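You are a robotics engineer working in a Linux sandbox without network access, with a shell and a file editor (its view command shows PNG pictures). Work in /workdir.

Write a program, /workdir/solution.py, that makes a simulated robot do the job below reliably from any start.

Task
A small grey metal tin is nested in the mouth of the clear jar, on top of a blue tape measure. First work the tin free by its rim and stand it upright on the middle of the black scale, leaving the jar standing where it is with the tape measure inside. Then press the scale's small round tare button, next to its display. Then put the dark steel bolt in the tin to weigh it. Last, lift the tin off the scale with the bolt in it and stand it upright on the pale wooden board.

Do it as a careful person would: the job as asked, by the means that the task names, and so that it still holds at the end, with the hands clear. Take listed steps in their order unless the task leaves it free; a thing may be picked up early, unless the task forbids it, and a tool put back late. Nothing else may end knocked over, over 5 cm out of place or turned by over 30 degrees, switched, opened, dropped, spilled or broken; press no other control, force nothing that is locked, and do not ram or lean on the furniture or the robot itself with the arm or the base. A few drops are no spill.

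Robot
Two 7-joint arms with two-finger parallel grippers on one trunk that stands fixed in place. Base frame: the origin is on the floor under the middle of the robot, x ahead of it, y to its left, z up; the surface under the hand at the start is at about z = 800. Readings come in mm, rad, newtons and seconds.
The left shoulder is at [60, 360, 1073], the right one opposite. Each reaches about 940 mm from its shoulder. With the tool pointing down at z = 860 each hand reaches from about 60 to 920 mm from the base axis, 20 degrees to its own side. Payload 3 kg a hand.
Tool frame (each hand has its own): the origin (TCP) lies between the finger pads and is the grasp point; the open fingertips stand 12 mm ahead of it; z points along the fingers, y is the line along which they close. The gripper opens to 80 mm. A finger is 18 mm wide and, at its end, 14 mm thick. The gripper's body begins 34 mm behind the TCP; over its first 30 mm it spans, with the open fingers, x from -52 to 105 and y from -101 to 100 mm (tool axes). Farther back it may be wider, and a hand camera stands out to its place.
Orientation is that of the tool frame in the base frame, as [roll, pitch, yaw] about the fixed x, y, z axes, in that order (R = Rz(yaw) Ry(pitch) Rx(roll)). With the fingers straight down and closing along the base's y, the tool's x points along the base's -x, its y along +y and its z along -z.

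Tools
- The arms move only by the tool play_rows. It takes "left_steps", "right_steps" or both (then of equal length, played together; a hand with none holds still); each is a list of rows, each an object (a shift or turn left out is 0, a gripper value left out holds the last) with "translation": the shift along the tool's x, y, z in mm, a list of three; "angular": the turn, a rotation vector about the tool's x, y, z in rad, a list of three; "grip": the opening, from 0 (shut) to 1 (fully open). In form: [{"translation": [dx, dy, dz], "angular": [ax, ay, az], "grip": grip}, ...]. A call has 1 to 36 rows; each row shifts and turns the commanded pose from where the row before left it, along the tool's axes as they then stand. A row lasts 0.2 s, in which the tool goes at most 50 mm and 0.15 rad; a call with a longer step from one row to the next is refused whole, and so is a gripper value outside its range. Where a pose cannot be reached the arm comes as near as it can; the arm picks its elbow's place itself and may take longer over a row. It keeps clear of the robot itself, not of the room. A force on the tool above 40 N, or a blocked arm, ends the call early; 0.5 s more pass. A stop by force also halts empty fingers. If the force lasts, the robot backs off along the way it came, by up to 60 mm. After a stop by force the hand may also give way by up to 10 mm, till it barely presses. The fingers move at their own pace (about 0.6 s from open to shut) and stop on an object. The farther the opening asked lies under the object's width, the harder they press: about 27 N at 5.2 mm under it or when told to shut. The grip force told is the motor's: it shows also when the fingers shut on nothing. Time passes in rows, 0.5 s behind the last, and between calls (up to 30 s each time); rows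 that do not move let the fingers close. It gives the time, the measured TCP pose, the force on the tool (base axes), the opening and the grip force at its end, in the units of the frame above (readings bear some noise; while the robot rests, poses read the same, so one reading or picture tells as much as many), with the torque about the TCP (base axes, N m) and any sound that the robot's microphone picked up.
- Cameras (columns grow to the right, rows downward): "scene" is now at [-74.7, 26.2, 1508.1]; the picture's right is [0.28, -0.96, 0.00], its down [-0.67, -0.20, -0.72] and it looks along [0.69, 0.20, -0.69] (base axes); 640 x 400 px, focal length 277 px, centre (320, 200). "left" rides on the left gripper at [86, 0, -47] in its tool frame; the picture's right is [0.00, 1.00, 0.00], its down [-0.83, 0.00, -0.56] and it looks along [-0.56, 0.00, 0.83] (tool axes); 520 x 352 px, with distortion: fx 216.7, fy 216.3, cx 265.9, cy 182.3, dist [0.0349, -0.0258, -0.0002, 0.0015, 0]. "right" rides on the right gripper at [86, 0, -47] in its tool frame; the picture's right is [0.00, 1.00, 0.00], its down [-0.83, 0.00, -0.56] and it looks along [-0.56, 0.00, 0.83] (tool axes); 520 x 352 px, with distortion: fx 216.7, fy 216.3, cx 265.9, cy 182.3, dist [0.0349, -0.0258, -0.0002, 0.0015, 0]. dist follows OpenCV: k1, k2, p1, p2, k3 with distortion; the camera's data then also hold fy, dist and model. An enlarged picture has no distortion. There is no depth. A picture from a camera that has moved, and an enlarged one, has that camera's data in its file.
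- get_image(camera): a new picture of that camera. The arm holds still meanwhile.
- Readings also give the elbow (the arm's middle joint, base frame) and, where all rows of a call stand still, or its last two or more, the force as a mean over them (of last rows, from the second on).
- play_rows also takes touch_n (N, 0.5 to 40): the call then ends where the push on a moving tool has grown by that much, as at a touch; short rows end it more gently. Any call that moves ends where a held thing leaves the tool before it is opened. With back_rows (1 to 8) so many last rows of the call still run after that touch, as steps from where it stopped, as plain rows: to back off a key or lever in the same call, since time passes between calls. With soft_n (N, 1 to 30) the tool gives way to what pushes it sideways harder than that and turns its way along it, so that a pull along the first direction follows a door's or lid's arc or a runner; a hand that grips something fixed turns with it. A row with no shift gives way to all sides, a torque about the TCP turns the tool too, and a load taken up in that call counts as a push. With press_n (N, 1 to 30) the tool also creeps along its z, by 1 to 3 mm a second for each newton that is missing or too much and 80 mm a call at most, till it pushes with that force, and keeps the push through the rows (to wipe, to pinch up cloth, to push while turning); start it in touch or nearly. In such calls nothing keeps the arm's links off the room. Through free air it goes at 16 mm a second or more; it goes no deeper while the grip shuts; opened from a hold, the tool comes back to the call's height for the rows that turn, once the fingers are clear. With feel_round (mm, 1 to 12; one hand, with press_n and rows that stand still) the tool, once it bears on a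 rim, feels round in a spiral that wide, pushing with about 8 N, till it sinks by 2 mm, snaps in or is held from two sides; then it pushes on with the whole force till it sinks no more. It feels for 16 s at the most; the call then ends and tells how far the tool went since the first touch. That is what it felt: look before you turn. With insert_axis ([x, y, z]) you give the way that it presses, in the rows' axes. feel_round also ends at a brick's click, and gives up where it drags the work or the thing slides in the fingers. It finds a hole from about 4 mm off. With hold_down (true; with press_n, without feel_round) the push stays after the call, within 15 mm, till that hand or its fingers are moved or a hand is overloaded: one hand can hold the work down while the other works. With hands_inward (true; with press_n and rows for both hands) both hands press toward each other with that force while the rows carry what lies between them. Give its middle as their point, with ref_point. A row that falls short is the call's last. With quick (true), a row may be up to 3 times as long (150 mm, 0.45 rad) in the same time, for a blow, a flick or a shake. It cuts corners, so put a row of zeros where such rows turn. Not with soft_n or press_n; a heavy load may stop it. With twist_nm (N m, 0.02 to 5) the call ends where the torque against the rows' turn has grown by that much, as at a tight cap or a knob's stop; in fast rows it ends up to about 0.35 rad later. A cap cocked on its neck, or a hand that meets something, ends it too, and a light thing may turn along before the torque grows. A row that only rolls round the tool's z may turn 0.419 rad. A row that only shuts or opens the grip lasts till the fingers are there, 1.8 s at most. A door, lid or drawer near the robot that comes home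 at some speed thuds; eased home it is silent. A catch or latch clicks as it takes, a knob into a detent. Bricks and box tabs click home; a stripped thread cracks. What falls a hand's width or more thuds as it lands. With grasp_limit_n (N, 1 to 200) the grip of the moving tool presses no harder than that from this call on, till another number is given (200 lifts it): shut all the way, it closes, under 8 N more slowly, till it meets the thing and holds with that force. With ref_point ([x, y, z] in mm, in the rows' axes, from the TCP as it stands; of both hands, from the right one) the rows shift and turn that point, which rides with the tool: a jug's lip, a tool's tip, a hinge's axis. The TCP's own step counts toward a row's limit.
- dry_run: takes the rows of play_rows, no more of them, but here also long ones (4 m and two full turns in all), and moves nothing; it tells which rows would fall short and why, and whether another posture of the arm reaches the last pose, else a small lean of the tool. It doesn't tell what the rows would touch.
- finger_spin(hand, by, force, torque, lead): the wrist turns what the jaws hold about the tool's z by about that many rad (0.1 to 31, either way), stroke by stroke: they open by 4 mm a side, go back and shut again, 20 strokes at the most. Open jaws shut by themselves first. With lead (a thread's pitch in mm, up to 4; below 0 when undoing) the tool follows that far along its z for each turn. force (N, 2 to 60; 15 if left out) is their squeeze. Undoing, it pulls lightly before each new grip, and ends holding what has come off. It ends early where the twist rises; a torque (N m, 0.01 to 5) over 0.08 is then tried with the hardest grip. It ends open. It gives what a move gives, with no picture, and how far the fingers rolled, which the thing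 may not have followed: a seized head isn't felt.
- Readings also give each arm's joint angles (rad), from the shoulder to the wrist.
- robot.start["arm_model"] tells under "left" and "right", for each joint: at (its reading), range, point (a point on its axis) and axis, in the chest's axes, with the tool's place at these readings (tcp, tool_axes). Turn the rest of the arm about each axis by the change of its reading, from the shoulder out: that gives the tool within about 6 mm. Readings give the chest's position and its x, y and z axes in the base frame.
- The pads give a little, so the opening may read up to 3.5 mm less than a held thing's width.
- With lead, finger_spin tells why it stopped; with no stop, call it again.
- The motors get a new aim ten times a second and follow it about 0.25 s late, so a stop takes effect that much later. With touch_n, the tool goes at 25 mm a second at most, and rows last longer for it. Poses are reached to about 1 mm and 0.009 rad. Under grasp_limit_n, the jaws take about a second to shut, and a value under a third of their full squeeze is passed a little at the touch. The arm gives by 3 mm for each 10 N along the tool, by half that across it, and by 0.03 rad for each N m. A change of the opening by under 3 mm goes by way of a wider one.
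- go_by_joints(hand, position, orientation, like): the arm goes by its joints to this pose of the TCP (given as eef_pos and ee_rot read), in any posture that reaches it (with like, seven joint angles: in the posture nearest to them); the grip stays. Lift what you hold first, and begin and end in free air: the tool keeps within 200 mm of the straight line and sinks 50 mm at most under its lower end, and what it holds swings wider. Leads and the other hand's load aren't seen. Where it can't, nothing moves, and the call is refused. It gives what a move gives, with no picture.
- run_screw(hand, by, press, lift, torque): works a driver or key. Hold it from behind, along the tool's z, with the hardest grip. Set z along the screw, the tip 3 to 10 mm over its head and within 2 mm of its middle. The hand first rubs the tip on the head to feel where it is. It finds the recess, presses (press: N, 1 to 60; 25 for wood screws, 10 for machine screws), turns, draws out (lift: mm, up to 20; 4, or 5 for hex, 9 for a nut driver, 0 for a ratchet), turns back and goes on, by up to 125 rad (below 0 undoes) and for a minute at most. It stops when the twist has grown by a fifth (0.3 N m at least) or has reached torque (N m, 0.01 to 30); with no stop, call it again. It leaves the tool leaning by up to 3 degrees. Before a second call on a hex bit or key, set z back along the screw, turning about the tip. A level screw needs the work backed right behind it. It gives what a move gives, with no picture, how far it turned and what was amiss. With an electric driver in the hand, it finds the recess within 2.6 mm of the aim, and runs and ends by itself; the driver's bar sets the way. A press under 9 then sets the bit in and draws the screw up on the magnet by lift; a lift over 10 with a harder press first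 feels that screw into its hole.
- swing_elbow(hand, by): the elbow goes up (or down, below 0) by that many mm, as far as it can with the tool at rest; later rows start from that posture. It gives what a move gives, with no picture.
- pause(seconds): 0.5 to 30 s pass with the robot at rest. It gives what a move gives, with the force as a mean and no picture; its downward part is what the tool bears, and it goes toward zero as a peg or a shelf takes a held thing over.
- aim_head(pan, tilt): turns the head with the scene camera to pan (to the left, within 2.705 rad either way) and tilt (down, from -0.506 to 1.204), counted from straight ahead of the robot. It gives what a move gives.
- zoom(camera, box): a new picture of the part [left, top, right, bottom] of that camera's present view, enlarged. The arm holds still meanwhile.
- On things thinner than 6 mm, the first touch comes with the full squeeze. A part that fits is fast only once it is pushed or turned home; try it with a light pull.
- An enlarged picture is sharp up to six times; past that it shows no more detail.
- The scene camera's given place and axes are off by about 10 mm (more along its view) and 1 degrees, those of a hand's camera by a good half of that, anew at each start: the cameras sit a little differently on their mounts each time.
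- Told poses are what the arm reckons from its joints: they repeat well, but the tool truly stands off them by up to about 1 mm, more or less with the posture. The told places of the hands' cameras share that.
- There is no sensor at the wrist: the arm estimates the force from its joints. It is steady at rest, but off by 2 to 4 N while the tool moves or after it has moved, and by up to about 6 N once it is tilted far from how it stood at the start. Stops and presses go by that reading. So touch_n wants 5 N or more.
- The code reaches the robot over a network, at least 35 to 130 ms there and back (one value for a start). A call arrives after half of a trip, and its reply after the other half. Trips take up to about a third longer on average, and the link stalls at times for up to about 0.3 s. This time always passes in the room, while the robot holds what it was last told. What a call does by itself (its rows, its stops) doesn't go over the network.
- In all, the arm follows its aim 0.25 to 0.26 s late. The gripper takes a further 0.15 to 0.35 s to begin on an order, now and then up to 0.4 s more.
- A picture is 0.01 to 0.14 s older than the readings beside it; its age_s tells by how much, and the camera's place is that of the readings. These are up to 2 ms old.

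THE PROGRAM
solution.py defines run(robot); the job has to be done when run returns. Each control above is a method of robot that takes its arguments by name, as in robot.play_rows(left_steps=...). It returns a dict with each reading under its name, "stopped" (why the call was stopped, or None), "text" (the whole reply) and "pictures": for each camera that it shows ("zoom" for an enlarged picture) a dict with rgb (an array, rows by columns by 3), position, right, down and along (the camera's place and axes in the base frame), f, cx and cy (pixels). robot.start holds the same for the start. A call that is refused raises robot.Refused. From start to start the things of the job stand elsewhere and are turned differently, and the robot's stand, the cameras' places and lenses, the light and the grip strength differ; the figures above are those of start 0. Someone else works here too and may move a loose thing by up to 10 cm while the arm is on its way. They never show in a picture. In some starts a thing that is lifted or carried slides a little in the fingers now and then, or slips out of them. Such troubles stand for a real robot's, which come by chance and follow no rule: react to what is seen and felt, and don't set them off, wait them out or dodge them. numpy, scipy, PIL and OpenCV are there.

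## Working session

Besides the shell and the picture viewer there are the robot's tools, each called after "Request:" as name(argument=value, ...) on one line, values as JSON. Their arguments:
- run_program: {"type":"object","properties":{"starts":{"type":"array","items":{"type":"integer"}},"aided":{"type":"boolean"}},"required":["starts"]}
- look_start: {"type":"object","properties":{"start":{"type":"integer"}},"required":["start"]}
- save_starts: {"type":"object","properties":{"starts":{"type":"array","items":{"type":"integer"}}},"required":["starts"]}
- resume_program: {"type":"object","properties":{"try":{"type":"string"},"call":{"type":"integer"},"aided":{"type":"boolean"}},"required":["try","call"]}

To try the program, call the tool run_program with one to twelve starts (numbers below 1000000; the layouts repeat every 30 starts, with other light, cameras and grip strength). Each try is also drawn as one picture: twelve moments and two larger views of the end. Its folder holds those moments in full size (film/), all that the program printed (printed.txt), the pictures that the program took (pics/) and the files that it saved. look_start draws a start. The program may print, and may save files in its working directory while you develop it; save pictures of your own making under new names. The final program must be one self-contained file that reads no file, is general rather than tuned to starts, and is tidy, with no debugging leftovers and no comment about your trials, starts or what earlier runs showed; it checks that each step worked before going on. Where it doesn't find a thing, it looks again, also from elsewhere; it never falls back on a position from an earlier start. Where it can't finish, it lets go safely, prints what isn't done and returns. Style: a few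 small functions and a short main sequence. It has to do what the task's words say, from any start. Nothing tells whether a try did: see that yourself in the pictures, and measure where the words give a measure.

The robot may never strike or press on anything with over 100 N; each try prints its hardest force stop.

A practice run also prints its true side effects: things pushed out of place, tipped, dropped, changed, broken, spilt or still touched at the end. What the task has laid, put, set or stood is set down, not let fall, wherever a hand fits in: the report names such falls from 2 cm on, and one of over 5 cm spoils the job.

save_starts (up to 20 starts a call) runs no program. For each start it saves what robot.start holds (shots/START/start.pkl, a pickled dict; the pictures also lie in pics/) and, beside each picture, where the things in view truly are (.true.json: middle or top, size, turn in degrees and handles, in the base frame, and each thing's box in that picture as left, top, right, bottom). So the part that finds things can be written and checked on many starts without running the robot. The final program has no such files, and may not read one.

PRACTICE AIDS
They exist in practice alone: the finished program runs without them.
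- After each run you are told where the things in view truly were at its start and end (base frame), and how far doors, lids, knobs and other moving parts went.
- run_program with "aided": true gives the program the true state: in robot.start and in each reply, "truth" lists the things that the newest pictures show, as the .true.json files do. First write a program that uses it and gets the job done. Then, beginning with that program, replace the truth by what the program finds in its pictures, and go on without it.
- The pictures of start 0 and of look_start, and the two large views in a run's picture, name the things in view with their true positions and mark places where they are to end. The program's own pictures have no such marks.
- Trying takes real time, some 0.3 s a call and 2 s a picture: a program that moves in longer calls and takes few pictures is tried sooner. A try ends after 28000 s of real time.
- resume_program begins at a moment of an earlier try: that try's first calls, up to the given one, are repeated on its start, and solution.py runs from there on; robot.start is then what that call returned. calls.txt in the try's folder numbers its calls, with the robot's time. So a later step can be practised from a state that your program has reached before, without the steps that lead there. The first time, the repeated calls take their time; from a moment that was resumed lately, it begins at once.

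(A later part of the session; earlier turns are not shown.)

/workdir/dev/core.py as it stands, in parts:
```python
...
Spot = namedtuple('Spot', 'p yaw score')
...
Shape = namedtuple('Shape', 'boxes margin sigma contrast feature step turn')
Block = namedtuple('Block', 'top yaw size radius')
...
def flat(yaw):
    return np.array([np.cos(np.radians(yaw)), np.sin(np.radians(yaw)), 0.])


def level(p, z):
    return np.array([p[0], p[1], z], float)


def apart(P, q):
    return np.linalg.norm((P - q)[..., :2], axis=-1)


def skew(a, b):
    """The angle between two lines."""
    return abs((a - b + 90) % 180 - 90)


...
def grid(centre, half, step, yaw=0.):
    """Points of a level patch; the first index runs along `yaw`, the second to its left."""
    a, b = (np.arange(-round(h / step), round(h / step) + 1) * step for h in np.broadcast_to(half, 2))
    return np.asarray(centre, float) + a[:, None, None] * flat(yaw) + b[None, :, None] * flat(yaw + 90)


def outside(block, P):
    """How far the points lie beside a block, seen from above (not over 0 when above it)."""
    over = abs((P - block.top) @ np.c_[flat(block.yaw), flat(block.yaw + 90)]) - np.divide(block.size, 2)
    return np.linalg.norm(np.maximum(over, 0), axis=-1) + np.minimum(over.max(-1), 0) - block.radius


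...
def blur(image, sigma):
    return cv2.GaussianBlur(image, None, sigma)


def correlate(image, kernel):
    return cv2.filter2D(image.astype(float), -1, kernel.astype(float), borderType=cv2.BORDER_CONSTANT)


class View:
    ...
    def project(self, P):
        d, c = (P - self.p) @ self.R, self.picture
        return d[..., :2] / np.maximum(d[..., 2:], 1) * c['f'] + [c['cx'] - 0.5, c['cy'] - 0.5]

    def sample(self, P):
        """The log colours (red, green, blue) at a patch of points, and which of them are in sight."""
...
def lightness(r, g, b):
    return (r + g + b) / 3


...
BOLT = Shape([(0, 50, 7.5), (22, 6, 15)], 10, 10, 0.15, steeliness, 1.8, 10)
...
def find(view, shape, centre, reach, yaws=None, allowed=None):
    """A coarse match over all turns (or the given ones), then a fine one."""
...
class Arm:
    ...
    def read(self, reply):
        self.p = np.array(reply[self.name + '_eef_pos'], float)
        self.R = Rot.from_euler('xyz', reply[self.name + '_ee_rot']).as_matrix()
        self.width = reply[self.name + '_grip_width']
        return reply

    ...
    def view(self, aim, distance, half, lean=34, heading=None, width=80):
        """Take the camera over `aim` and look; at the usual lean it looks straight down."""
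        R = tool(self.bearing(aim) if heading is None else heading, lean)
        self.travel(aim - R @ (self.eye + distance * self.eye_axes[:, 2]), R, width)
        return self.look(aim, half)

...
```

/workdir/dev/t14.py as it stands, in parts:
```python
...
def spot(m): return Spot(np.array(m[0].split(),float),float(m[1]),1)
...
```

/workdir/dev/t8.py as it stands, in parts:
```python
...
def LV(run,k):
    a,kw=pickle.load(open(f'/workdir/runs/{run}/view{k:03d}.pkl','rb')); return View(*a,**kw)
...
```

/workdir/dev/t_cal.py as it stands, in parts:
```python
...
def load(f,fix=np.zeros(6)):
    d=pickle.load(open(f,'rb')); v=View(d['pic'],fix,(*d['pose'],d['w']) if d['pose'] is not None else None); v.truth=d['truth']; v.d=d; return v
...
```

```bash
cd /workdir; cat dev/mk.sh dev/hook.py dev/inject.py dev/which.py dev/ed.py dev/dv.py dev/t8.py dev/summ.py; ls runs | tail -40
```

```text
#!/bin/bash
cd /workdir; cat dev/core.py dev/hook.py $@ > solution.py; python3 -c "import ast;ast.parse(open('solution.py').read())"


# ============================ dev hooks (not part of the final program)
import time as _time, pickle as _pickle, traceback as _tb
_LOG = open('log.txt', 'w')
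_STATE = dict(t=0., n=0, depth=0, views=0)
np.set_printoptions(precision=1, suppress=True, linewidth=200)


def _fmt(x):
    if isinstance(x, Spot):
        return f'Spot({np.round(x.p, 1)}, {x.yaw:.1f}, {x.score:.2f})'
    if isinstance(x, Rim):
        return f'Rim({np.round(x.p, 1)}, tilt {np.degrees(np.arccos(min(1, x.axis[2]))):.1f}@{np.degrees(np.arctan2(x.axis[1], x.axis[0])):.0f}, {x.score:.2f})'
    if isinstance(x, View):
        return f'View#{getattr(x, "k", "?")}'
    if isinstance(x, np.ndarray):
        if x.shape == (3, 3):
            return f'R(h {np.degrees(np.arctan2(x[0, 1], -x[1, 1])):.0f}, lean {np.degrees(np.arccos(np.clip(-x[2, 2], -1, 1))):.0f})'
        if x.shape == (6,):
            return str(np.round(np.r_[x[:3], np.degrees(x[3:])], 2).tolist())
        return str(np.round(x, 1)) if x.size < 8 else f'arr{x.shape}'
    if isinstance(x, Block) or (isinstance(x, list) and x and isinstance(x[0], Block)):
        return ''
    if isinstance(x, (tuple, list)):
        return '(' + ', '.join(map(_fmt, x)) + ')' if len(x) < 5 else f'[{len(x)}]'
    if isinstance(x, (float, np.floating)):
        return f'{x:.1f}'
    if isinstance(x, Arm):
        return x.name
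    if isinstance(x, Job) or callable(x):
        return ''
    return repr(x)[:60]


def _log(*a):
    print(f"{_STATE['n']:4d} {_STATE['t']:6.1f} " + '  ' * _STATE['depth'] + ' '.join(map(str, a)), file=_LOG, flush=True)


def _wrap(f, name, enter):
    def g(*a, **k):
        args = ' '.join(_fmt(x) for x in a)
        if enter:
            _log('>', name, args)
            _STATE['depth'] += 1
        t0 = _time.process_time()
        try:
            r = f(*a, **k)
        finally:
            if enter:
                _STATE['depth'] -= 1
        if not enter or r is not None:
            _log('<' if enter else '=', name, '' if enter else args, '->', _fmt(r), f'[{_time.process_time() - t0:.1f}s]' if not enter else '')
        return r
    return g


for _n in ('find_board', 'find_scale', 'find_button', 'read_zero', 'spot_rim', 'fit_rim', 'free_spot', 'fit_mount', 'holds_bolt') + tuple(globals().get('_MORE', ())):
    if _n in globals():
        globals()[_n] = _wrap(globals()[_n], _n, False)
for _n, _f in list(vars(Job).items()):
    if callable(_f) and _n not in ('__init__', 'blocks', 'ground', 'head_views'):
        setattr(Job, _n, _wrap(_f, _n, _n not in ('find_bolt', 'plan_bolt')))
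for _n in ('choose', 'feel', 'let_go', 'park', 'calibrate'):
    if hasattr(Arm, _n):
        setattr(Arm, _n, _wrap(getattr(Arm, _n), _n, _n in ('calibrate', 'let_go', 'park')))
_view_init = View.__init__


def _vi(self, *a, **k):
    _view_init(self, *a, **k)
    self.k = _STATE['views']
    _STATE['views'] += 1
    _pickle.dump((a, k), open(f'view{self.k:03d}.pkl', 'wb'))


View.__init__ = _vi


class _Robot:
    def __init__(self, robot):
        self._r = robot
        self.start, self.Refused = robot.start, robot.Refused

    def __getattr__(self, name):
        def call(**k):
            _STATE['n'] += 1
            try:
                r = getattr(self._r, name)(**k)
            except self.Refused as e:
                _log('REFUSED', name, str(e)[:300])
                raise
            _STATE['t'] = r.get('t', _STATE['t'])
            if name == 'play_rows':
                for s in ('left', 'right'):
                    if s + '_steps' in k:
                        R = Rot.from_euler('xyz', r[s + '_ee_rot']).as_matrix()
                        _log('.', s[0], len(k[s + '_steps']), {a: b for a, b in k.items() if 'steps' not in a} or '', np.round(r[s + '_eef_pos'], 1), _fmt(R),
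                             'w', round(r[s + '_grip_width'], 1), 'F', np.round(r[s + '_ft_force'], 0), 'STOP ' + str(r['stopped']).replace('the force on the tool changed by as much as was asked', 'touch').replace('stopped in ', '')[:150] if r['stopped'] else '')
            elif name == 'dry_run' and 'every row is in reach' not in r['text']:
                _log('. dry', r['text'][:120].replace('\n', ' '))
            for line in r['text'].split('\n'):
                if 'sound' in line.lower() or 'microphone' in line.lower():
                    _log('SOUND', line[:200])
            return r
        return call


_run = run


def run(robot):
    try:
        _run(_Robot(robot))
    except Exception:
        _log(_tb.format_exc())
        raise
    print('time', _STATE['t'], 'calls', _STATE['n'], 'views', _STATE['views'])


# ============================ dev only: make drops happen, to practise the recoveries
_travel = Arm.travel
_DROPS = {}


def _drop_travel(self, p, R, width=None, low=False):
    if not _DROPS:
        rng = np.random.default_rng(int(abs(np.sum(self.robot.start['pictures']['scene']['rgb'][::37, ::41].astype(int)))))
        _DROPS.update({k: rng.uniform(*v) for k, v in _WHICH.items()}, none=0)
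    import inspect
    names = [f.function for f in inspect.stack()]
    key = next((n for n in ('take_bolt', 'tin_to_scale', 'weigh_bolt', 'tin_to_board') if n in names), None)
    if not (low and len(self.load) and key in _DROPS):
        return _travel(self, p, R, width, low)
    share, play = _DROPS.pop(key), self.play

    def dropping(rows, **options):
        k = min(int(share * len(rows)), len(rows) - 1)
        rows = [dict(r) for r in rows[:k + 3]] + [{} for _ in range(k + 3 - len(rows))]
        rows[k]['grip'] = 0.3
        _log('INJECT', key, round(share, 2), k)
        play([r or {'translation': [0, 0, 0]} for r in rows])
        play([{'grip': 0.}])
        return False
    self.play = dropping
    try:
        return _travel(self, p, R, width, low)
    finally:
        del self.play


Arm.travel = _drop_travel
_WHICH = {'take_bolt': (0.05, 0.8), 'tin_to_scale': (0.05, 0.8), 'weigh_bolt': (0.2, 0.95), 'tin_to_board': (0.1, 0.8)}
s=open('/workdir/dev/core.py').read()
def rep(a,b,n=1):
    global s
    assert s.count(a)==n,(a,s.count(a))
    s=s.replace(a,b)
def between(a,b,new):
    global s
    i=s.index(a); j=s.index(b,i)
    s=s[:i]+new+s[j:]
def save():
    open('/workdir/dev/core.py','w').write(s)
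import sys,pickle,cv2,numpy as np
out=sys.argv[1]; cols=int(sys.argv[2]); fs=sys.argv[3:]
ims=[]
W=int(1500/cols); H=int(W*353/520)
for f in fs:
    if ':' in f:
        r,k=f.split(':'); f=f'/workdir/runs/{r}/view{int(k):03d}.pkl'
    a,k=pickle.load(open(f,'rb')); i=np.ascontiguousarray(a[0]['rgb'][:,:,::-1])
    i=cv2.resize(i,(W,int(W*i.shape[0]/i.shape[1])),interpolation=cv2.INTER_AREA)
    c=np.zeros((H,W,3),np.uint8); h=min(H,i.shape[0]); c[:h]=i[:h]
    cv2.putText(c,'/'.join(f.split('/')[-2:])[:-4],(3,14),0,0.45,(0,255,255),1); ims.append(c)
while len(ims)%cols: ims.append(np.zeros_like(ims[0]))
cv2.imwrite(out,np.vstack([np.hstack(ims[i:i+cols]) for i in range(0,len(ims),cols)]))
import sys,pickle,glob,re
sys.path.insert(0,'/workdir/dev')
from core import *
def LV(run,k):
    a,kw=pickle.load(open(f'/workdir/runs/{run}/view{k:03d}.pkl','rb')); return View(*a,**kw)
def darkness(r,g,b): return -lightness(r,g,b)
if __name__=='__main__':
  for sh in [Shape([(0,40,7.5)],6,8,0.15,darkness,1.5,8), Shape([(0,36,7.5)],5,5,0.15,darkness,1.5,8), Shape([(0,50,7.5),(22,6,15)],6,8,0.15,darkness,1.8,10)]:
    E,F=[],[]
    for d in sorted(glob.glob('/workdir/runs/01[01]_start*')):
        L=open(d+'/log.txt').read()
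        for m in re.finditer(r'< see_tin  -> View#(\d+)',L):
            v=LV(d.split('/')[-1],int(m.group(1))); t=find_tin(v)
            if t.p[2]>JAR_TOP: continue
            s=find(v,sh,t.p-(TIN_HEIGHT-7)*UP,18,None,lambda P: apart(P,t.p)<18)
            (F if 'lower_bolt' in L[:m.start()] else E).append(round(s.score,2))
    print(sorted(map(float,E)),'\n',sorted(map(float,F)))
import sys,re,glob,os
import numpy as np
for d in sorted(sum([glob.glob(f'/workdir/runs/{a}_start*') for a in sys.argv[1:]],[]), key=lambda s:(s.split('_start')[0],int(s.split('start')[-1]))):
    if not os.path.exists(d+'/log.txt'): continue
    L=open(d+'/log.txt').read().split('\n')
    out=[]
    for i,l in enumerate(L):
        if '> let_go right' in l:
            exp=float(l.split()[-1]) if l.split()[-1][0].isdigit() else 0
            ws=[re.search(r' w ([\d.]+)',x).group(1) for x in L[max(0,i-9):i] if ' w ' in x][-3:]
            j=next(k for k in range(i,len(L)) if '= feel' in L[k])
            z=float(re.search(r'\[([^\]]*)\] R',L[j-1]).group(1).split()[2])
            out.append(f'tin dz{z-exp:+.0f} w{"/".join(ws)}')
        if '> pinch_bolt' in l: out.append('pb')
        if '< pinch_tin' in l and 'False' in l: out.append('PINCHFAIL')
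        if '< lower_bolt' in l:
            out.append('lb' if 'True' in l else 'LBFAIL')
        if 'STOP' in l and 'touch' not in l: out.append('STOP:'+l.split('STOP')[1][:70])
        if 'SOUND' in l: out.append(l[l.index('SOUND'):][:80])
        if 'read_zero' in l and '=' in l: out.append('z:'+l.split('->')[1].split()[0].replace('np.','')[0])
    lw=[float(re.search(r' w ([\d.]+)',x).group(1)) for x in L if ' . l ' in x]
    pr=open(d+'/printed.txt').read().strip().split('\n')
    print(os.path.basename(d), ' '.join(out), '|', pr[-2][:100] if len(pr)>1 else pr, pr[-1])
011_start15
011_start16
011_start17
011_start18
011_start19
011_start20
011_start21
011_start22
011_start23
011_start25
012_start120
012_start122
012_start123
012_start124
012_start125
012_start126
012_start127
012_start129
012_start144
012_start145
012_start147
012_start149
013_start1003
013_start122
013_start124
013_start128
013_start130
013_start131
013_start132
013_start135
013_start146
013_start148
013_start175
013_start2007
014_start201
014_start202
014_start203
014_start204
014_start205
014_start206
```

```bash
cd /workdir; grep -n -E "find_bolt|INJECT|pinch_bolt|fetch_bolt" runs/014_start202/log.txt | cut -c1-200 | head -50; python3 dev/dv.py viz/m.png 3 014_start202:{29,30,31,32,33,40}
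```

```text
34:  23   38.7   > fetch_bolt  <itertools.chain object at 0x7ff581d15de0>
35:  23   38.7     = find_bolt  View#12 -> Spot([796.  142.4 805. ], 256.0, 0.80) [0.7s]
39:  26   44.3     = find_bolt  View#14 -> Spot([794.8 140.  805. ], 256.0, 0.82) [0.3s]
40:  26   44.3     > pinch_bolt  Spot([794.8 140.  805. ], 256.0, 0.82)
51:  34   57.4     < pinch_bolt  -> False 
55:  37   59.1     = find_bolt  View#15 -> Spot([796.2 142.5 805. ], 226.0, 0.80) [0.2s]
56:  37   59.1     > pinch_bolt  Spot([796.2 142.5 805. ], 226.0, 0.80)
65:  43   68.3     < pinch_bolt  -> True 
67:  44   69.3     INJECT take_bolt 0.09 1
70:  46   71.9     > fetch_bolt  <generator object Arm.lookouts at 0x7ff58448f340>
72:  48   76.1       = find_bolt  View#16 -> Spot([797.1 143.5 805. ], 226.0, 0.79) [0.6s]
76:  51   80.8       = find_bolt  View#17 -> Spot([795.9 142.9 805. ], 226.0, 0.81) [0.2s]
77:  51   80.8       > pinch_bolt  Spot([795.9 142.9 805. ], 226.0, 0.81)
86:  57   90.2       < pinch_bolt  -> True 
112:  72  116.6       INJECT tin_to_scale 0.59 12
172: 108  184.7       INJECT weigh_bolt 0.7 11
175: 110  189.3       > fetch_bolt  <generator object Arm.lookouts at 0x7ff58448f890>
177: 112  193.6         = find_bolt  View#30 -> Spot([592.2 274.2 805. ], 170.0, 0.72) [0.6s]
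181: 115  198.3         = find_bolt  View#31 -> Spot([587.4 275.4 805. ], 170.0, 0.44) [0.4s]
183: 117  202.8         = find_bolt  View#32 ([592.2 274.2 805. ]) -> Spot([756.6 345.6 805. ], 178.0, 0.60) [1.1s]
185: 119  205.5         = find_bolt  View#33 ([592.2 274.2 805. ]) -> Spot([756. 345. 805.], 178.0, 0.57) [1.3s]
187: 121  209.6         = find_bolt  View#34 ([592.2 274.2 805. ]) -> Spot([ 512.4 -152.2  805. ], -2.0, 0.63) [1.3s]
189: 123  213.1         = find_bolt  View#35 ([592.2 274.2 805. ]) -> Spot([785.4 343.8 805. ], 180.0, 0.64) [1.1s]
191: 125  216.7         = find_bolt  View#36 ([592.2 274.2 805. ]) -> Spot([523.8 168.4 823. ], 90.0, 0.62) [1.3s]
193: 127  221.4         = find_bolt  View#37 ([592.2 274.2 805. ]) -> Spot([998.2  96.2 805. ], 348.0, 0.62) [1.1s]
195: 129  225.0         = find_bolt  View#38 ([592.2 274.2 805. ]) -> Spot([997.   97.8 805. ], 348.0, 0.60) [1.1s]
197: 131  228.5         = find_bolt  View#39 ([592.2 274.2 805. ]) -> Spot([876.4 544.  805. ], 180.0, 0.68) [0.6s]
201: 134  232.4         = find_bolt  View#40 -> Spot([877.6 546.4 805. ], 178.0, 0.64) [0.4s]
202: 134  232.4         > pinch_bolt  Spot([877.6 546.4 805. ], 178.0, 0.64)
213: 142  245.6         < pinch_bolt  -> False 
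217: 145  247.3         = find_bolt  View#41 -> Spot([878.  546.7 805. ], 178.0, 0.64) [0.4s]
218: 145  247.3         > pinch_bolt  Spot([878.  546.7 805. ], 178.0, 0.64)
229: 153  260.3         < pinch_bolt  -> False 
233: 156  262.2         = find_bolt  View#42 -> Spot([915.3 545.8 805. ], 0.0, 0.55) [0.4s]
235: 158  265.3         = find_bolt  View#43 ([592.2 274.2 805. ], [870.3 546.4 805. ]) -> Spot([899.1 545.8 805. ], 180.0, 0.67) [1.1s]
237: 160  268.2         = find_bolt  View#44 ([592.2 274.2 805. ], [870.3 546.4 805. ]) -> Spot([900.3 547.  805. ], 180.0, 0.68) [0.7s]
241: 163  272.2         = find_bolt  View#45 -> Spot([879.3 547.  805. ], 178.0, 0.64) [0.4s]
245: 166  274.1         = find_bolt  View#46 -> Spot([867.3 547.  805. ], 178.0, 0.59) [0.4s]
247: 168  277.2         = find_bolt  View#47 ([592.2 274.2 805. ], [870.3 546.4 805. ], [879.3 547.  805. ]) -> Spot([838.5 546.4 805. ], 2.0, 0.60) [1.2s]
249: 170  280.4         = find_bolt  View#48 ([592.2 274.2 805. ], [870.3 546.4 805. ], [879.3 547.  805. ]) -> Spot([797.7 349.6 805. ], 0.0, 0.65) [1.2s]
251: 172  286.4         = find_bolt  View#49 ([592.2 274.2 805. ], [870.3 546.4 805. ], [879.3 547.  805. ]) -> Spot([ 509.4 -152.2  805. ], 0.0, 0.63) [1.4s]
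253: 174  290.3         = find_bolt  View#50 ([592.2 274.2 805. ], [870.3 546.4 805. ], [879.3 547.  805. ]) -> Spot([784.8 343.8 805. ], 0.0, 0.64) [1.4s]
255: 176  293.9         = find_bolt  View#51 ([592.2 274.2 805. ], [870.3 546.4 805. ], [879.3 547.  805. ]) -> Spot([517.8 347.8 805. ], -2.0, 0.62) [1.3s]
257: 178  298.7         = find_bolt  View#52 ([592.2 274.2 805. ], [870.3 546.4 805. ], [879.3 547.  805. ]) -> Spot([1049.2  101.6  805. ], 180.0, 0.59) [1.3s]
259: 180  302.2         = find_bolt  View#53 ([592.2 274.2 805. ], [870.3 546.4 805. ], [879.3 547.  805. ]) -> Spot([997.6  97.8 805. ], 348.0, 0.59) [1.4s]
261: 182  306.0         = find_bolt  View#54 ([592.2 274.2 805. ], [870.3 546.4 805. ], [879.3 547.  805. ]) -> Spot([838.6 544.  805. ], 2.0, 0.62) [1.4s]
```

View /workdir/viz/m.png

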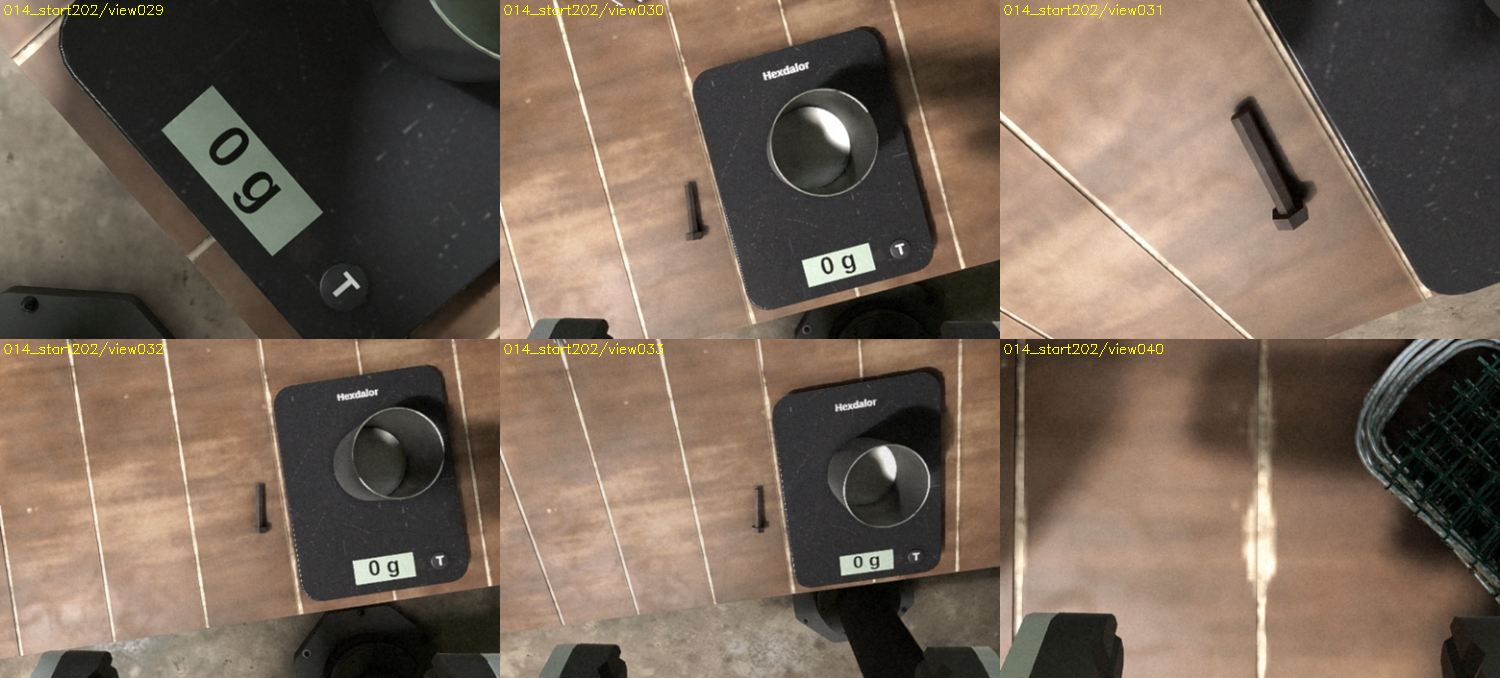

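```bash
cd /workdir; cat > dev/t20.py <<'EOF'
import sys,pickle,glob,re
sys.path.insert(0,'/workdir/dev')
from t8 import *
items=[]
for d in sorted(glob.glob('/workdir/runs/01[0-9]_start*')):
    run=d.split('/')[-1]
    L=open(d+'/log.txt').read()
    for m in re.finditer(r'= find_bolt  View#(\d+) .*?-> Spot\(\[([^\]]*)\], ([-\d.]+), ([\d.]+)\)',L):
        k=int(m.group(1)); p=np.array(m.group(2).split(),float); yaw=float(m.group(3)); s=float(m.group(4))
        if run=='014_start202' and k>31: continue
        items.append((run,k,p,yaw,s))
print(len(items), sorted(round(i[4],2) for i in items)[:20])
pickle.dump(items,open('/workdir/dev/bolts.pkl','wb'))
ims=[]
for run,k,p,yaw,s in items:
    v=LV(run,k)
    rgb,seen=v.sample(grid(p,(45,22),0.8,yaw))
    im=np.clip(np.exp(np.moveaxis(rgb,0,-1))-8,0,255).astype(np.uint8)[:,:,::-1].copy()
    cv2.putText(im,f'{s:.2f}',(1,10),0,0.4,(0,255,255),1)
    ims.append(im)
cols=26
while len(ims)%cols: ims.append(np.zeros_like(ims[0]))
cv2.imwrite('/workdir/viz/m.png',np.vstack([np.hstack(ims[i:i+cols]) for i in range(0,len(ims),cols)]))
EOF
python3 dev/t20.py
```

```text
174 [0.44, 0.48, 0.55, 0.56, 0.59, 0.59, 0.59, 0.61, 0.64, 0.65, 0.65, 0.66, 0.66, 0.67, 0.67, 0.67, 0.68, 0.68, 0.69, 0.69]
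```

View /workdir/viz/m.png

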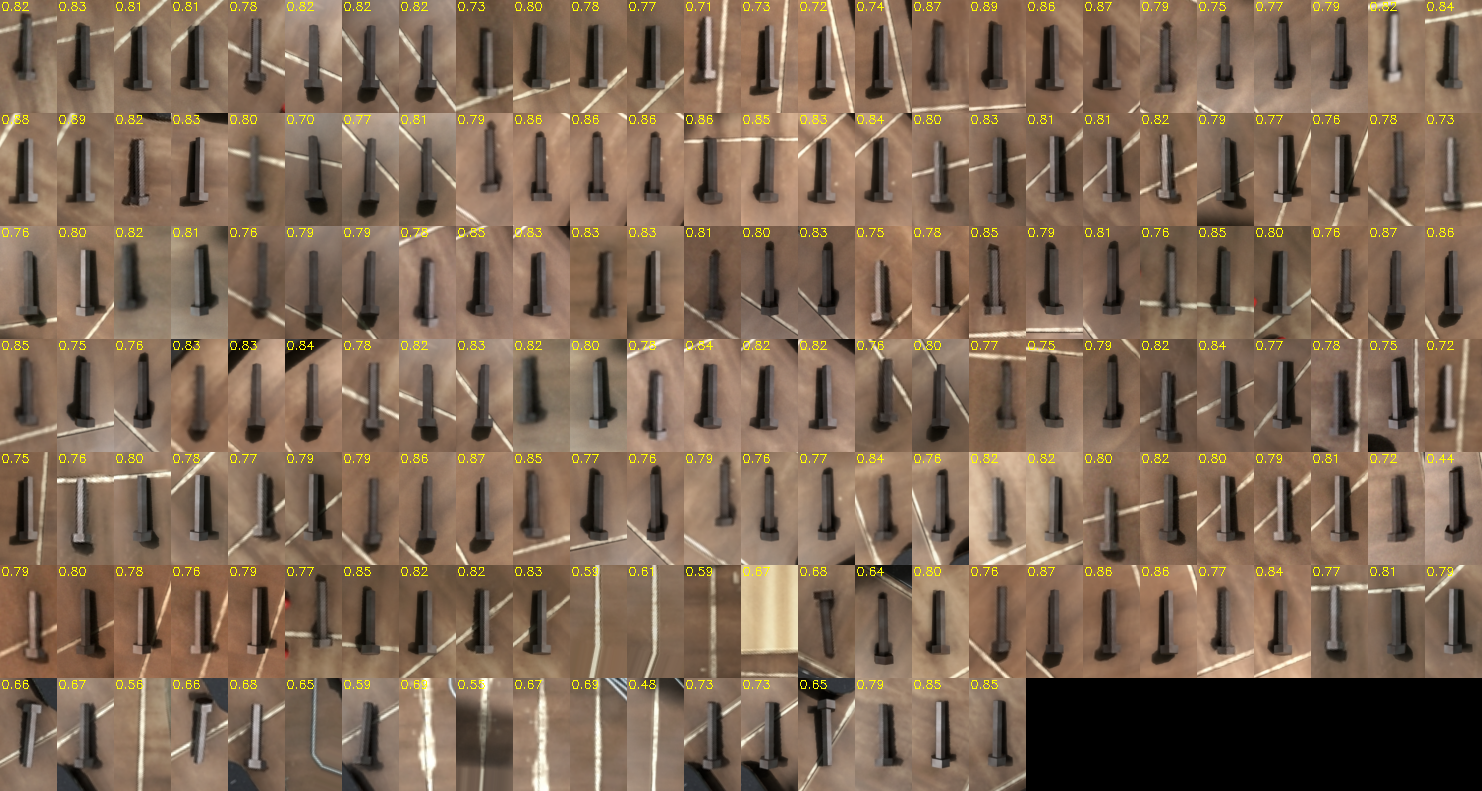

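```bash
cd /workdir; cat > dev/t21.py <<'EOF'
import sys,pickle,glob,re
sys.path.insert(0,'/workdir/dev')
from t8 import *
items=[]
for d in sorted(glob.glob('/workdir/runs/01[0-9]_start*')):
    run=d.split('/')[-1]
    L=open(d+'/log.txt').read()
    for m in re.finditer(r'= find_bolt  View#(\d+) .*?-> Spot\(\[([^\]]*)\], ([-\d.]+), ([\d.]+)\)',L):
        k=int(m.group(1)); p=np.array(m.group(2).split(),float); yaw=float(m.group(3)); s=float(m.group(4))
        pre=L[:m.start()]
        sc=re.findall(r'= find_scale View#\d+ -> Spot\(\[([^\]]*)\], ([-\d.]+), ([\d.]+)\)',pre)[-1]
        scale=Spot(np.array(sc[0].split(),float),float(sc[1]),1)
        bd=re.findall(r'= find_board View#\d+ -> Spot\(\[([^\]]*)\], ([-\d.]+), ([\d.]+)\)',pre)[-1]
        board=Spot(np.array(bd[0].split(),float),float(bd[1]),1)
        rims=[np.array(x.split(),float) for x in re.findall(r'= fit_rim .*?-> Rim\(\[([^\]]*)\]',pre)]
        items.append(dict(run=run,k=k,p=p,yaw=yaw,s=s,scale=scale,board=board,jar=rims[0],tin=rims[-1]))
for i,it in enumerate(items):
    if it['s']<0.7 and it['run']!='014_start202': print(i,it['run'],it['k'],it['p'],it['yaw'],it['s'])
pickle.dump(items,open('/workdir/dev/bolts.pkl','wb'))
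EOF
python3 dev/t21.py; nproc; for r in 204 205 206; do grep -E "INJECT|> pinch_bolt|< pinch_bolt" runs/014_start$r/log.txt | cut -c1-110; echo; done
```

```text
163 014_start204 30 [777.8 397.6 805. ] 0.0 0.59
164 014_start204 31 [796.4 397.  805. ] 0.0 0.61
165 014_start204 32 [ 675.6 -101.8  805. ] 180.0 0.59
166 014_start204 33 [532.8  55.8 805. ] 92.0 0.67
167 014_start204 34 [561.  334.6 805. ] 298.0 0.68
168 014_start204 35 [564.6 328.  805. ] 122.0 0.64
179 014_start206 16 [785.3 240.  805. ] 60.0 0.66
180 014_start206 17 [785.3 241.2 805. ] 234.0 0.67
181 014_start206 18 [840.6 -53.8 805. ] 182.0 0.56
182 014_start206 19 [786.6 243.  805. ] 60.0 0.66
183 014_start206 20 [784.8 243.4 805. ] 238.0 0.68
184 014_start206 21 [1049.2   96.2  805. ] 350.0 0.65
185 014_start206 22 [788.2 238.8 805. ] 238.0 0.59
186 014_start206 23 [926.2 544.6 805. ] 178.0 0.69
187 014_start206 24 [971.2 547.6 805. ] 2.0 0.55
188 014_start206 25 [949.  547.6 805. ] 180.0 0.67
189 014_start206 26 [854.2 350.8 805. ] 180.0 0.69
190 014_start206 27 [836.8 347.2 805. ] 182.0 0.48
193 014_start206 30 [786.  241.2 805. ] 32.0 0.65
2
  26   44.6     > pinch_bolt  Spot([863.2 178.4 805. ], 96.0, 0.85)
  35   58.8     < pinch_bolt  -> False 
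  38   60.5     > pinch_bolt  Spot([858.9 175.1 805. ], 52.0, 0.82)
  44   70.0     < pinch_bolt  -> True 
  45   71.1     INJECT take_bolt 0.08 1
  52   83.1       > pinch_bolt  Spot([837.  199.1 805. ], 50.0, 0.83)
  58   92.2       < pinch_bolt  -> True 
  73  118.2       INJECT tin_to_scale 0.26 5
 109  181.5       INJECT weigh_bolt 0.7 11
 124  208.9         > pinch_bolt  Spot([564.6 328.  805. ], 122.0, 0.64)
 137  238.2         > pinch_bolt  Spot([603.5 453.4 805. ], 60.0, 0.80)
 143  247.5         < pinch_bolt  -> True 
 167  299.6       INJECT tin_to_board 0.38 5

  26   43.1     > pinch_bolt  Spot([749.8 -17.8 805. ], 314.0, 0.87)
  32   52.9     < pinch_bolt  -> True 
  33   54.0     INJECT take_bolt 0.25 7
  40   63.7       > pinch_bolt  Spot([738.1  16.9 805. ], 342.0, 0.86)
  46   73.3       < pinch_bolt  -> True 
  61   99.9       INJECT tin_to_scale 0.77 17
  97  159.5       INJECT weigh_bolt 0.48 8
 104  172.8         > pinch_bolt  Spot([583.3 315.5 805. ], 68.0, 0.84)
 110  182.1         < pinch_bolt  -> True 
 134  232.8       INJECT tin_to_board 0.61 9

  26   43.8     > pinch_bolt  Spot([863.8 121.4 805. ], 266.0, 0.81)
  34   57.2     < pinch_bolt  -> False 
  37   58.9     > pinch_bolt  Spot([861.5 118.6 805. ], 226.0, 0.79)
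  43   68.8     < pinch_bolt  -> True 
  44   69.9     INJECT take_bolt 0.43 9
  77  127.8       > pinch_bolt  Spot([784.  240.4 805. ], 234.0, 0.73)
  85  141.6       < pinch_bolt  -> False 
  88  143.5       > pinch_bolt  Spot([786.  241.2 805. ], 32.0, 0.65)
  94  153.4       < pinch_bolt  -> True 
 109  178.5       INJECT tin_to_scale 0.65 14
 145  244.5       INJECT weigh_bolt 0.57 9
 152  258.0         > pinch_bolt  Spot([664.1 288.7 805. ], 206.0, 0.85)
 160  271.5         < pinch_bolt  -> False 
 163  273.4         > pinch_bolt  Spot([665.6 288.8 805. ], 240.0, 0.85)
 170  284.1         < pinch_bolt  -> True 
 194  335.4       INJECT tin_to_board 0.68 9
```

```bash
cd /workdir; cat > dev/t22.py <<'EOF'
import sys,pickle,glob,re
sys.path.insert(0,'/workdir/dev')
from t8 import *
import core
from multiprocessing import Pool
cv2.setNumThreads(1)
items=pickle.load(open('/workdir/dev/bolts.pkl','rb'))
def truth(it):
    if it['run']=='014_start202' and 30<=it['k']: return np.array([592.2,274.2,805])
    if it['run']=='014_start204' and 30<=it['k']<=35: return np.array([563,331,805.])
    if it['run']=='014_start206' and 16<=it['k']<=27: return np.array([785,241,805.])
    return it['p']
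def match2(view, shape, centre, reach, step, yaws, allowed=None, tail=0):
    size = max(np.hypot(abs(at) + long / 2, wide / 2) for at, long, wide in shape.boxes) + shape.margin + (12 if tail else 0)
    P = grid(centre, reach + size, step)
    rgb, seen = view.sample(P)
    ok = allowed(P)
    seen = seen & ok
    F, sigma = shape.feature(*rgb), shape.sigma / step
    F = np.tanh((F - blur(F * seen, sigma) / (blur(seen * 1., sigma) + 1e-6)) / shape.contrast) * seen
    inside = (abs(P - centre).max(2) <= reach + 1e-6) & ok
    best = Spot(centre, 0., 0.)
    for yaw in yaws:
        Q = grid([0, 0, 0], size, step)
        out = np.min([outside(Block(at * flat(yaw), yaw, sides, 0), Q) for at, *sides in shape.boxes], 0)
        band, T = abs(out) < shape.margin, np.clip(0.5 - out / step, 0, 1)
        T = (T - T[band].mean()) * band
        norm=(T*T).sum()
        if tail:
            ends=np.clip(0.5-np.min([outside(Block(s*39*flat(yaw),yaw,(14,7.5),0),Q) for s in (1,-1)],0)/step,0,1)
            T=T-tail*ends
        score = inside * correlate(F, T) / np.sqrt(correlate(F * F + 0.02, band) * norm)
        if score.max() > best.score:
            best = Spot(P[np.unravel_index(score.argmax(), score.shape)], yaw, score.max())
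    return best
def find2(view, shape, centre, reach, allowed, tail):
    yaws = np.arange(0, 360, shape.turn)
    rough = match2(view, shape, centre, reach, shape.step, yaws, allowed, tail)
    if not rough.score: return rough
    return match2(view, shape, rough.p, 2 * shape.step, shape.step / 3, rough.yaw + np.linspace(-1, 1, 11) * shape.turn, allowed, tail)
def f_a(r,g,b): return b-r-0.2*g
def f_b(r,g,b): return b-r-0.35*np.maximum(g - blur(g, 8), 0)
def f_c(r,g,b): return b-r-0.1*g-0.1*np.maximum(g - blur(g, 8), 0)
VAR={'base':(BOLT,0),'tail':(BOLT,0.8),'a':(BOLT._replace(feature=f_a),0),'a+tail':(BOLT._replace(feature=f_a),0.8),'c+tail':(BOLT._replace(feature=f_c),0.8)}
def one(it):
    v=LV(it['run'],it['k']); t=truth(it)
    sc=Block(it['scale'].p,it['scale'].yaw,(220,170),0); jar=Block(it['jar'],0,(0,0),54)
    def allowed(P): return (outside(sc,P)>5)&(outside(jar,P)>3)
    out={}
    uv=v.project(t); h,w=v.free.shape
    vis=20<uv[0]<w-20 and 20<uv[1]<h-20 and v.free[int(uv[1]),int(uv[0])] and abs(t-v.aim)[:2].max()<v.reach
    for n,(sh,tail) in VAR.items():
        pos=find2(v,sh,t,10,allowed,tail) if vis else None
        neg=find2(v,sh,level(v.aim,805),v.reach,lambda P: allowed(P)&(apart(P,t)>36),tail) if (v.reach>100 and it['k']%2==0 or it['s']<0.7) else None
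        out[n]=(pos,neg,t)
    return out
if __name__=='__main__':
    with Pool(2) as pool: res=pool.map(one,items)
    pickle.dump(res,open('/workdir/dev/res22.pkl','wb'))
    for n in VAR:
        P=sorted((round(float(r[n][0].score),2),i) for i,r in enumerate(res) if r[n][0])
        N=sorted(((round(float(r[n][1].score),2),i) for i,r in enumerate(res) if r[n][1]),reverse=True)
        dy=[skew(r[n][0].yaw,it['yaw']) for r,it in zip(res,items) if r[n][0] and it['s']>.7]
        dp=[apart(r[n][0].p,it['p']) for r,it in zip(res,items) if r[n][0] and it['s']>.7]
        print(n,len(P),len(N),'\n pos',P[:10],'med',P[len(P)//2][0],'\n neg',N[:10],'\n dyaw',np.percentile(dy,[50,95,100]),'dp',np.percentile(dp,[50,95,100]).round(1))
EOF
time python3 dev/t22.py
```

```text
base 173 68 
 pos [(0.19, 166), (0.4, 164), (0.43, 129), (0.5, 133), (0.51, 148), (0.53, 83), (0.54, 82), (0.59, 163), (0.59, 185), (0.63, 168)] med 0.79 
 neg [(0.71, 87), (0.7, 152), (0.7, 145), (0.7, 142), (0.69, 189), (0.69, 186), (0.69, 146), (0.69, 116), (0.68, 137), (0.68, 113)] 
 dyaw [0. 2. 6.] dp [ 0.   8.4 13. ]
tail 173 68 
 pos [(0.26, 166), (0.42, 164), (0.45, 129), (0.47, 133), (0.5, 148), (0.56, 82), (0.59, 83), (0.61, 163), (0.64, 167), (0.64, 168)] med 0.82 
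 neg [(0.79, 119), (0.78, 186), (0.76, 191), (0.76, 179), (0.76, 87), (0.75, 189), (0.75, 152), (0.74, 190), (0.74, 188), (0.73, 180)] 
 dyaw [0. 2. 6.] dp [ 0.   8.4 13. ]
a 173 68 
 pos [(0.61, 82), (0.62, 83), (0.65, 52), (0.65, 79), (0.65, 114), (0.66, 81), (0.67, 47), (0.67, 102), (0.67, 105), (0.67, 129)] med 0.75 
 neg [(0.72, 108), (0.71, 116), (0.69, 152), (0.69, 142), (0.69, 84), (0.68, 186), (0.68, 161), (0.68, 145), (0.68, 105), (0.67, 181)] 
 dyaw [2. 4. 6.] dp [ 3.2  9.4 13.1]
a+tail 173 68 
 pos [(0.62, 82), (0.63, 83), (0.65, 166), (0.66, 47), (0.66, 79), (0.68, 31), (0.68, 81), (0.68, 114), (0.7, 10), (0.71, 11)] med 0.79 
 neg [(0.74, 150), (0.74, 116), (0.73, 189), (0.73, 87), (0.72, 186), (0.72, 184), (0.72, 146), (0.72, 135), (0.72, 119), (0.71, 152)] 
 dyaw [2. 6. 8.] dp [ 3.5  9.9 13.1]
c+tail 173 68 
 pos [(0.46, 166), (0.54, 82), (0.54, 129), (0.57, 83), (0.63, 164), (0.67, 31), (0.67, 81), (0.7, 11), (0.71, 148), (0.72, 10)] med 0.8 
 neg [(0.75, 186), (0.75, 119), (0.75, 87), (0.74, 189), (0.74, 150), (0.73, 191), (0.73, 190), (0.73, 146), (0.73, 116), (0.72, 184)] 
 dyaw [0. 4. 6.] dp [ 0.8  8.8 13.1]
real	4m1.879s
user	7m21.218s
sys	0m2.450s
```

```bash
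cd /workdir; cat > dev/t23.py <<'EOF'
import sys,pickle
sys.path.insert(0,'/workdir/dev')
from t8 import *
items=pickle.load(open('/workdir/dev/bolts.pkl','rb')); res=pickle.load(open('/workdir/dev/res22.pkl','rb'))
ims=[]
def crop(i,s):
    it=items[i]; v=LV(it['run'],it['k'])
    rgb,seen=v.sample(grid(s.p,(60,36),0.8,s.yaw))
    im=np.clip(np.exp(np.moveaxis(rgb,0,-1))-8,0,255).astype(np.uint8)[:,:,::-1].copy()
    im[~seen]//=3
    cv2.putText(im,f'{s.score:.2f} {i}',(1,10),0,0.4,(0,255,255),1); return im
for n in sys.argv[1:]:
    P=sorted([(r[n][0].score,i) for i,r in enumerate(res) if r[n][0]])[:16]
    N=sorted([(r[n][1].score,i) for i,r in enumerate(res) if r[n][1]],reverse=True)[:16]
    ims.append(np.hstack([crop(i,res[i][n][0]) for _,i in P])); ims.append(np.hstack([crop(i,res[i][n][1]) for _,i in N]))
cv2.imwrite('/workdir/viz/m.png',np.vstack(ims))
EOF
python3 dev/t23.py base tail a
```

```text
(no output)
```

View /workdir/viz/m.png

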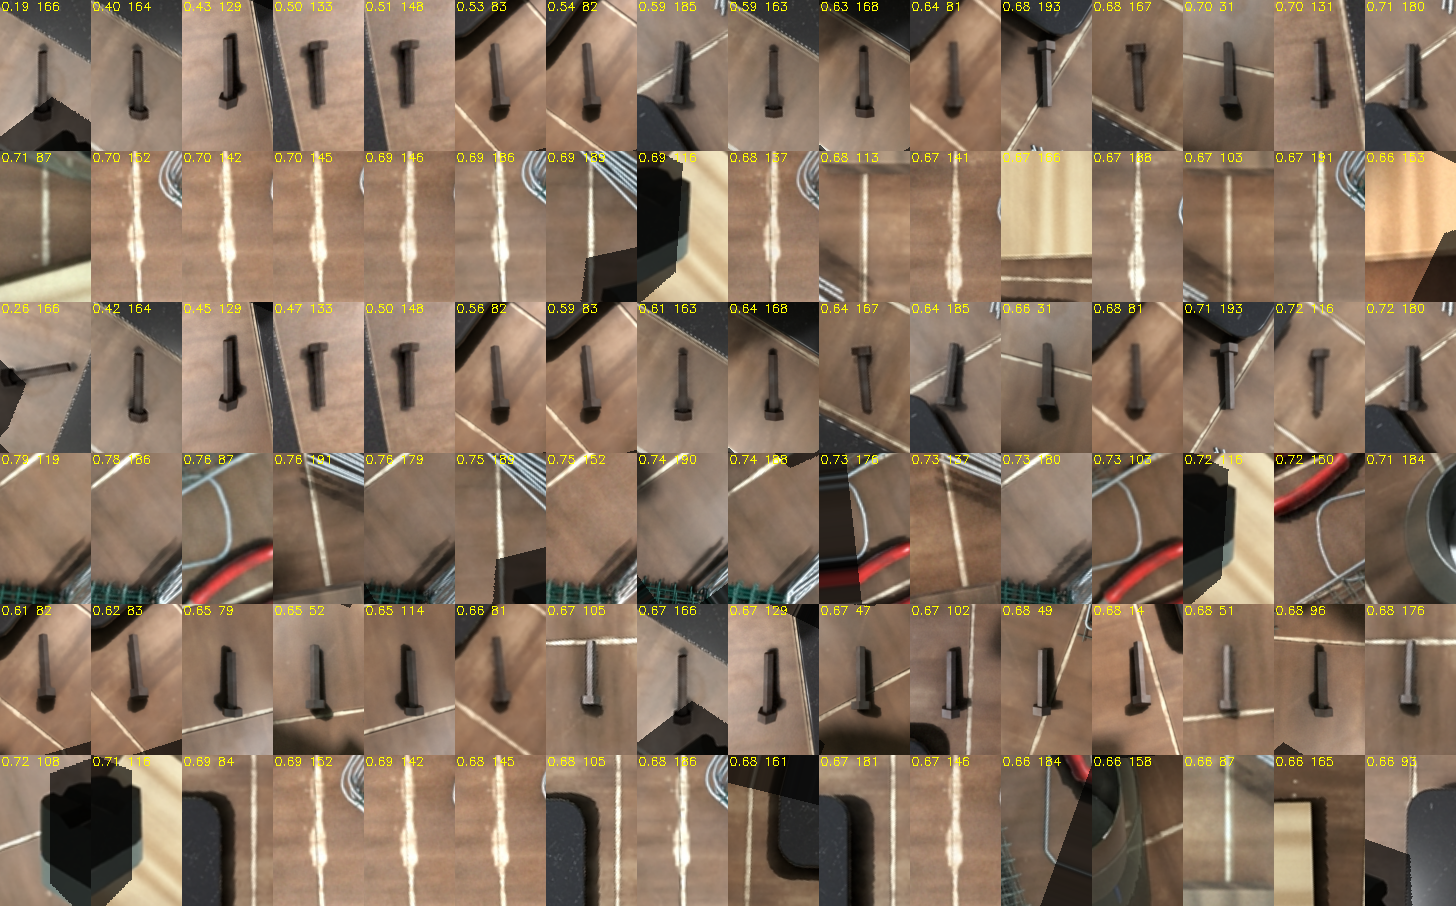

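```bash
cd /workdir; cat > dev/t24.py <<'EOF'
import sys,pickle,glob,re
sys.path.insert(0,'/workdir/dev')
from t8 import *
from t22 import truth, items
from multiprocessing import Pool
cv2.setNumThreads(1)
def groove(view,spot):
    """valley depth within the bar and beyond both ends"""
    rgb,seen=view.sample(grid(spot.p,(50,24),1,spot.yaw))
    light=cv2.blur(lightness(*rgb),(2,3))
    closed=cv2.morphologyEx(light,cv2.MORPH_CLOSE,np.ones((1,23)))
    sides=np.minimum(np.median(light[:,:10],1),np.median(light[:,-10:],1))
    depth=(sides[:,None]-light[:,15:-15]).max(1)
    return np.median(depth[30:71]), np.median(depth[:12]), np.median(depth[-12:])
def f_a(r,g,b): return b-r-0.2*g
def f_c(r,g,b): return b-r-0.1*g-0.1*np.maximum(g - blur(g, 8), 0)
def dark(r,g,b): return -lightness(r,g,b)
VAR={'base':BOLT,'a':BOLT._replace(feature=f_a),'d':Shape([(0, 50, 9), (22, 7, 16)], 10, 10, 0.3, dark, 1.8, 10)}
def one(it):
    v=LV(it['run'],it['k']); t=truth(it)
    sc=Block(it['scale'].p,it['scale'].yaw,(220,170),0); jar=Block(it['jar'],0,(0,0),54)
    def allowed(P): return (outside(sc,P)>5)&(outside(jar,P)>3)
    out={}
    uv=v.project(t); h,w=v.free.shape
    vis=20<uv[0]<w-20 and 20<uv[1]<h-20 and v.free[int(uv[1]),int(uv[0])] and abs(t-v.aim)[:2].max()<v.reach
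    for n,sh in VAR.items():
        pos=find(v,sh,t,10,None,allowed) if vis else None
        neg=find(v,sh,level(v.aim,805),v.reach,None,lambda P: allowed(P)&(apart(P,t)>45)) if (v.reach>100 and it['k']%2==0 or it['s']<0.7) else None
        out[n]=(pos,neg,t,pos and groove(v,pos),neg and groove(v,neg))
    return out
if __name__=='__main__':
    with Pool(2) as pool: res=pool.map(one,items)
    pickle.dump(res,open('/workdir/dev/res22.pkl','wb'))
    for n in VAR:
        P=sorted((round(float(r[n][0].score),2),i) for i,r in enumerate(res) if r[n][0])
        N=sorted(((round(float(r[n][1].score),2),i) for i,r in enumerate(res) if r[n][1]),reverse=True)
        print(n,len(P),len(N),'\n pos',P[:10],'med',P[len(P)//2][0],'\n neg',N[:10])
        g=sorted((round(float(r[n][3][0]-max(0,*r[n][3][1:])),2),i) for i,r in enumerate(res) if r[n][0]); print(' groove pos',g[:14],g[len(g)//2])
        g=sorted(((round(float(r[n][4][0]-max(0,*r[n][4][1:])),2),round(float(r[n][1].score),2),i) for i,r in enumerate(res) if r[n][1]),reverse=True); print(' groove neg',g[:10])
EOF
time python3 dev/t24.py; python3 dev/t23.py d
```

```text
base 173 68 
 pos [(0.17, 166), (0.41, 164), (0.44, 129), (0.51, 133), (0.53, 148), (0.57, 163), (0.59, 185), (0.64, 168), (0.65, 193), (0.66, 179)] med 0.8 
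 neg [(0.71, 87), (0.7, 152), (0.7, 145), (0.7, 142), (0.69, 189), (0.69, 186), (0.69, 146), (0.69, 116), (0.68, 137), (0.68, 113)]
 groove pos [(-0.41, 82), (-0.32, 83), (-0.02, 186), (0.12, 81), (0.13, 180), (0.14, 191), (0.23, 185), (0.34, 72), (0.37, 30), (0.38, 56), (0.38, 158), (0.39, 95), (0.4, 69), (0.41, 176)] (1.18, 87)
 groove neg [(0.11, 0.65, 184), (0.09, 0.59, 150), (0.08, 0.62, 135), (0.04, 0.62, 123), (0.04, 0.6, 185), (0.02, 0.59, 163), (0.01, 0.69, 116), (0.01, 0.66, 153), (0.01, 0.64, 148), (0.01, 0.64, 128)]
a 173 68 
 pos [(0.61, 166), (0.63, 183), (0.65, 52), (0.65, 79), (0.65, 114), (0.67, 47), (0.67, 105), (0.67, 129), (0.68, 14), (0.68, 49)] med 0.75 
 neg [(0.72, 108), (0.71, 116), (0.69, 152), (0.69, 142), (0.68, 186), (0.68, 145), (0.67, 146), (0.66, 185), (0.66, 184), (0.66, 165)]
 groove pos [(-0.42, 82), (-0.3, 83), (0.01, 186), (0.12, 81), (0.13, 191), (0.15, 180), (0.23, 185), (0.34, 72), (0.37, 30), (0.38, 56), (0.38, 158), (0.39, 95), (0.4, 69), (0.4, 85)] (1.13, 23)
 groove neg [(0.57, 0.61, 161), (0.42, 0.6, 132), (0.11, 0.66, 184), (0.09, 0.62, 150), (0.06, 0.66, 165), (0.06, 0.63, 135), (0.04, 0.62, 123), (0.02, 0.57, 163), (0.01, 0.63, 101), (0.01, 0.61, 148)]
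d 173 68 
 pos [(0.37, 183), (0.48, 30), (0.48, 69), (0.48, 72), (0.48, 134), (0.48, 149), (0.48, 158), (0.49, 105), (0.5, 51), (0.5, 176)] med 0.76 
 neg [(0.73, 103), (0.72, 132), (0.72, 123), (0.71, 113), (0.71, 110), (0.71, 108), (0.71, 101), (0.71, 84), (0.7, 176), (0.7, 165)]
 groove pos [(-0.01, 186), (0.09, 83), (0.14, 180), (0.16, 191), (0.2, 85), (0.22, 5), (0.22, 185), (0.27, 81), (0.29, 30), (0.35, 56), (0.37, 20), (0.37, 72), (0.39, 51), (0.4, 158)] (1.13, 130)
 groove neg [(1.45, 0.67, 184), (0.98, 0.7, 116), (0.94, 0.38, 190), (0.56, 0.51, 187), (0.54, 0.69, 161), (0.52, 0.62, 133), (0.5, 0.65, 126), (0.5, 0.61, 148), (0.49, 0.68, 151), (0.46, 0.71, 113)]
real	1m57.211s
user	3m29.424s
sys	0m1.922s
```

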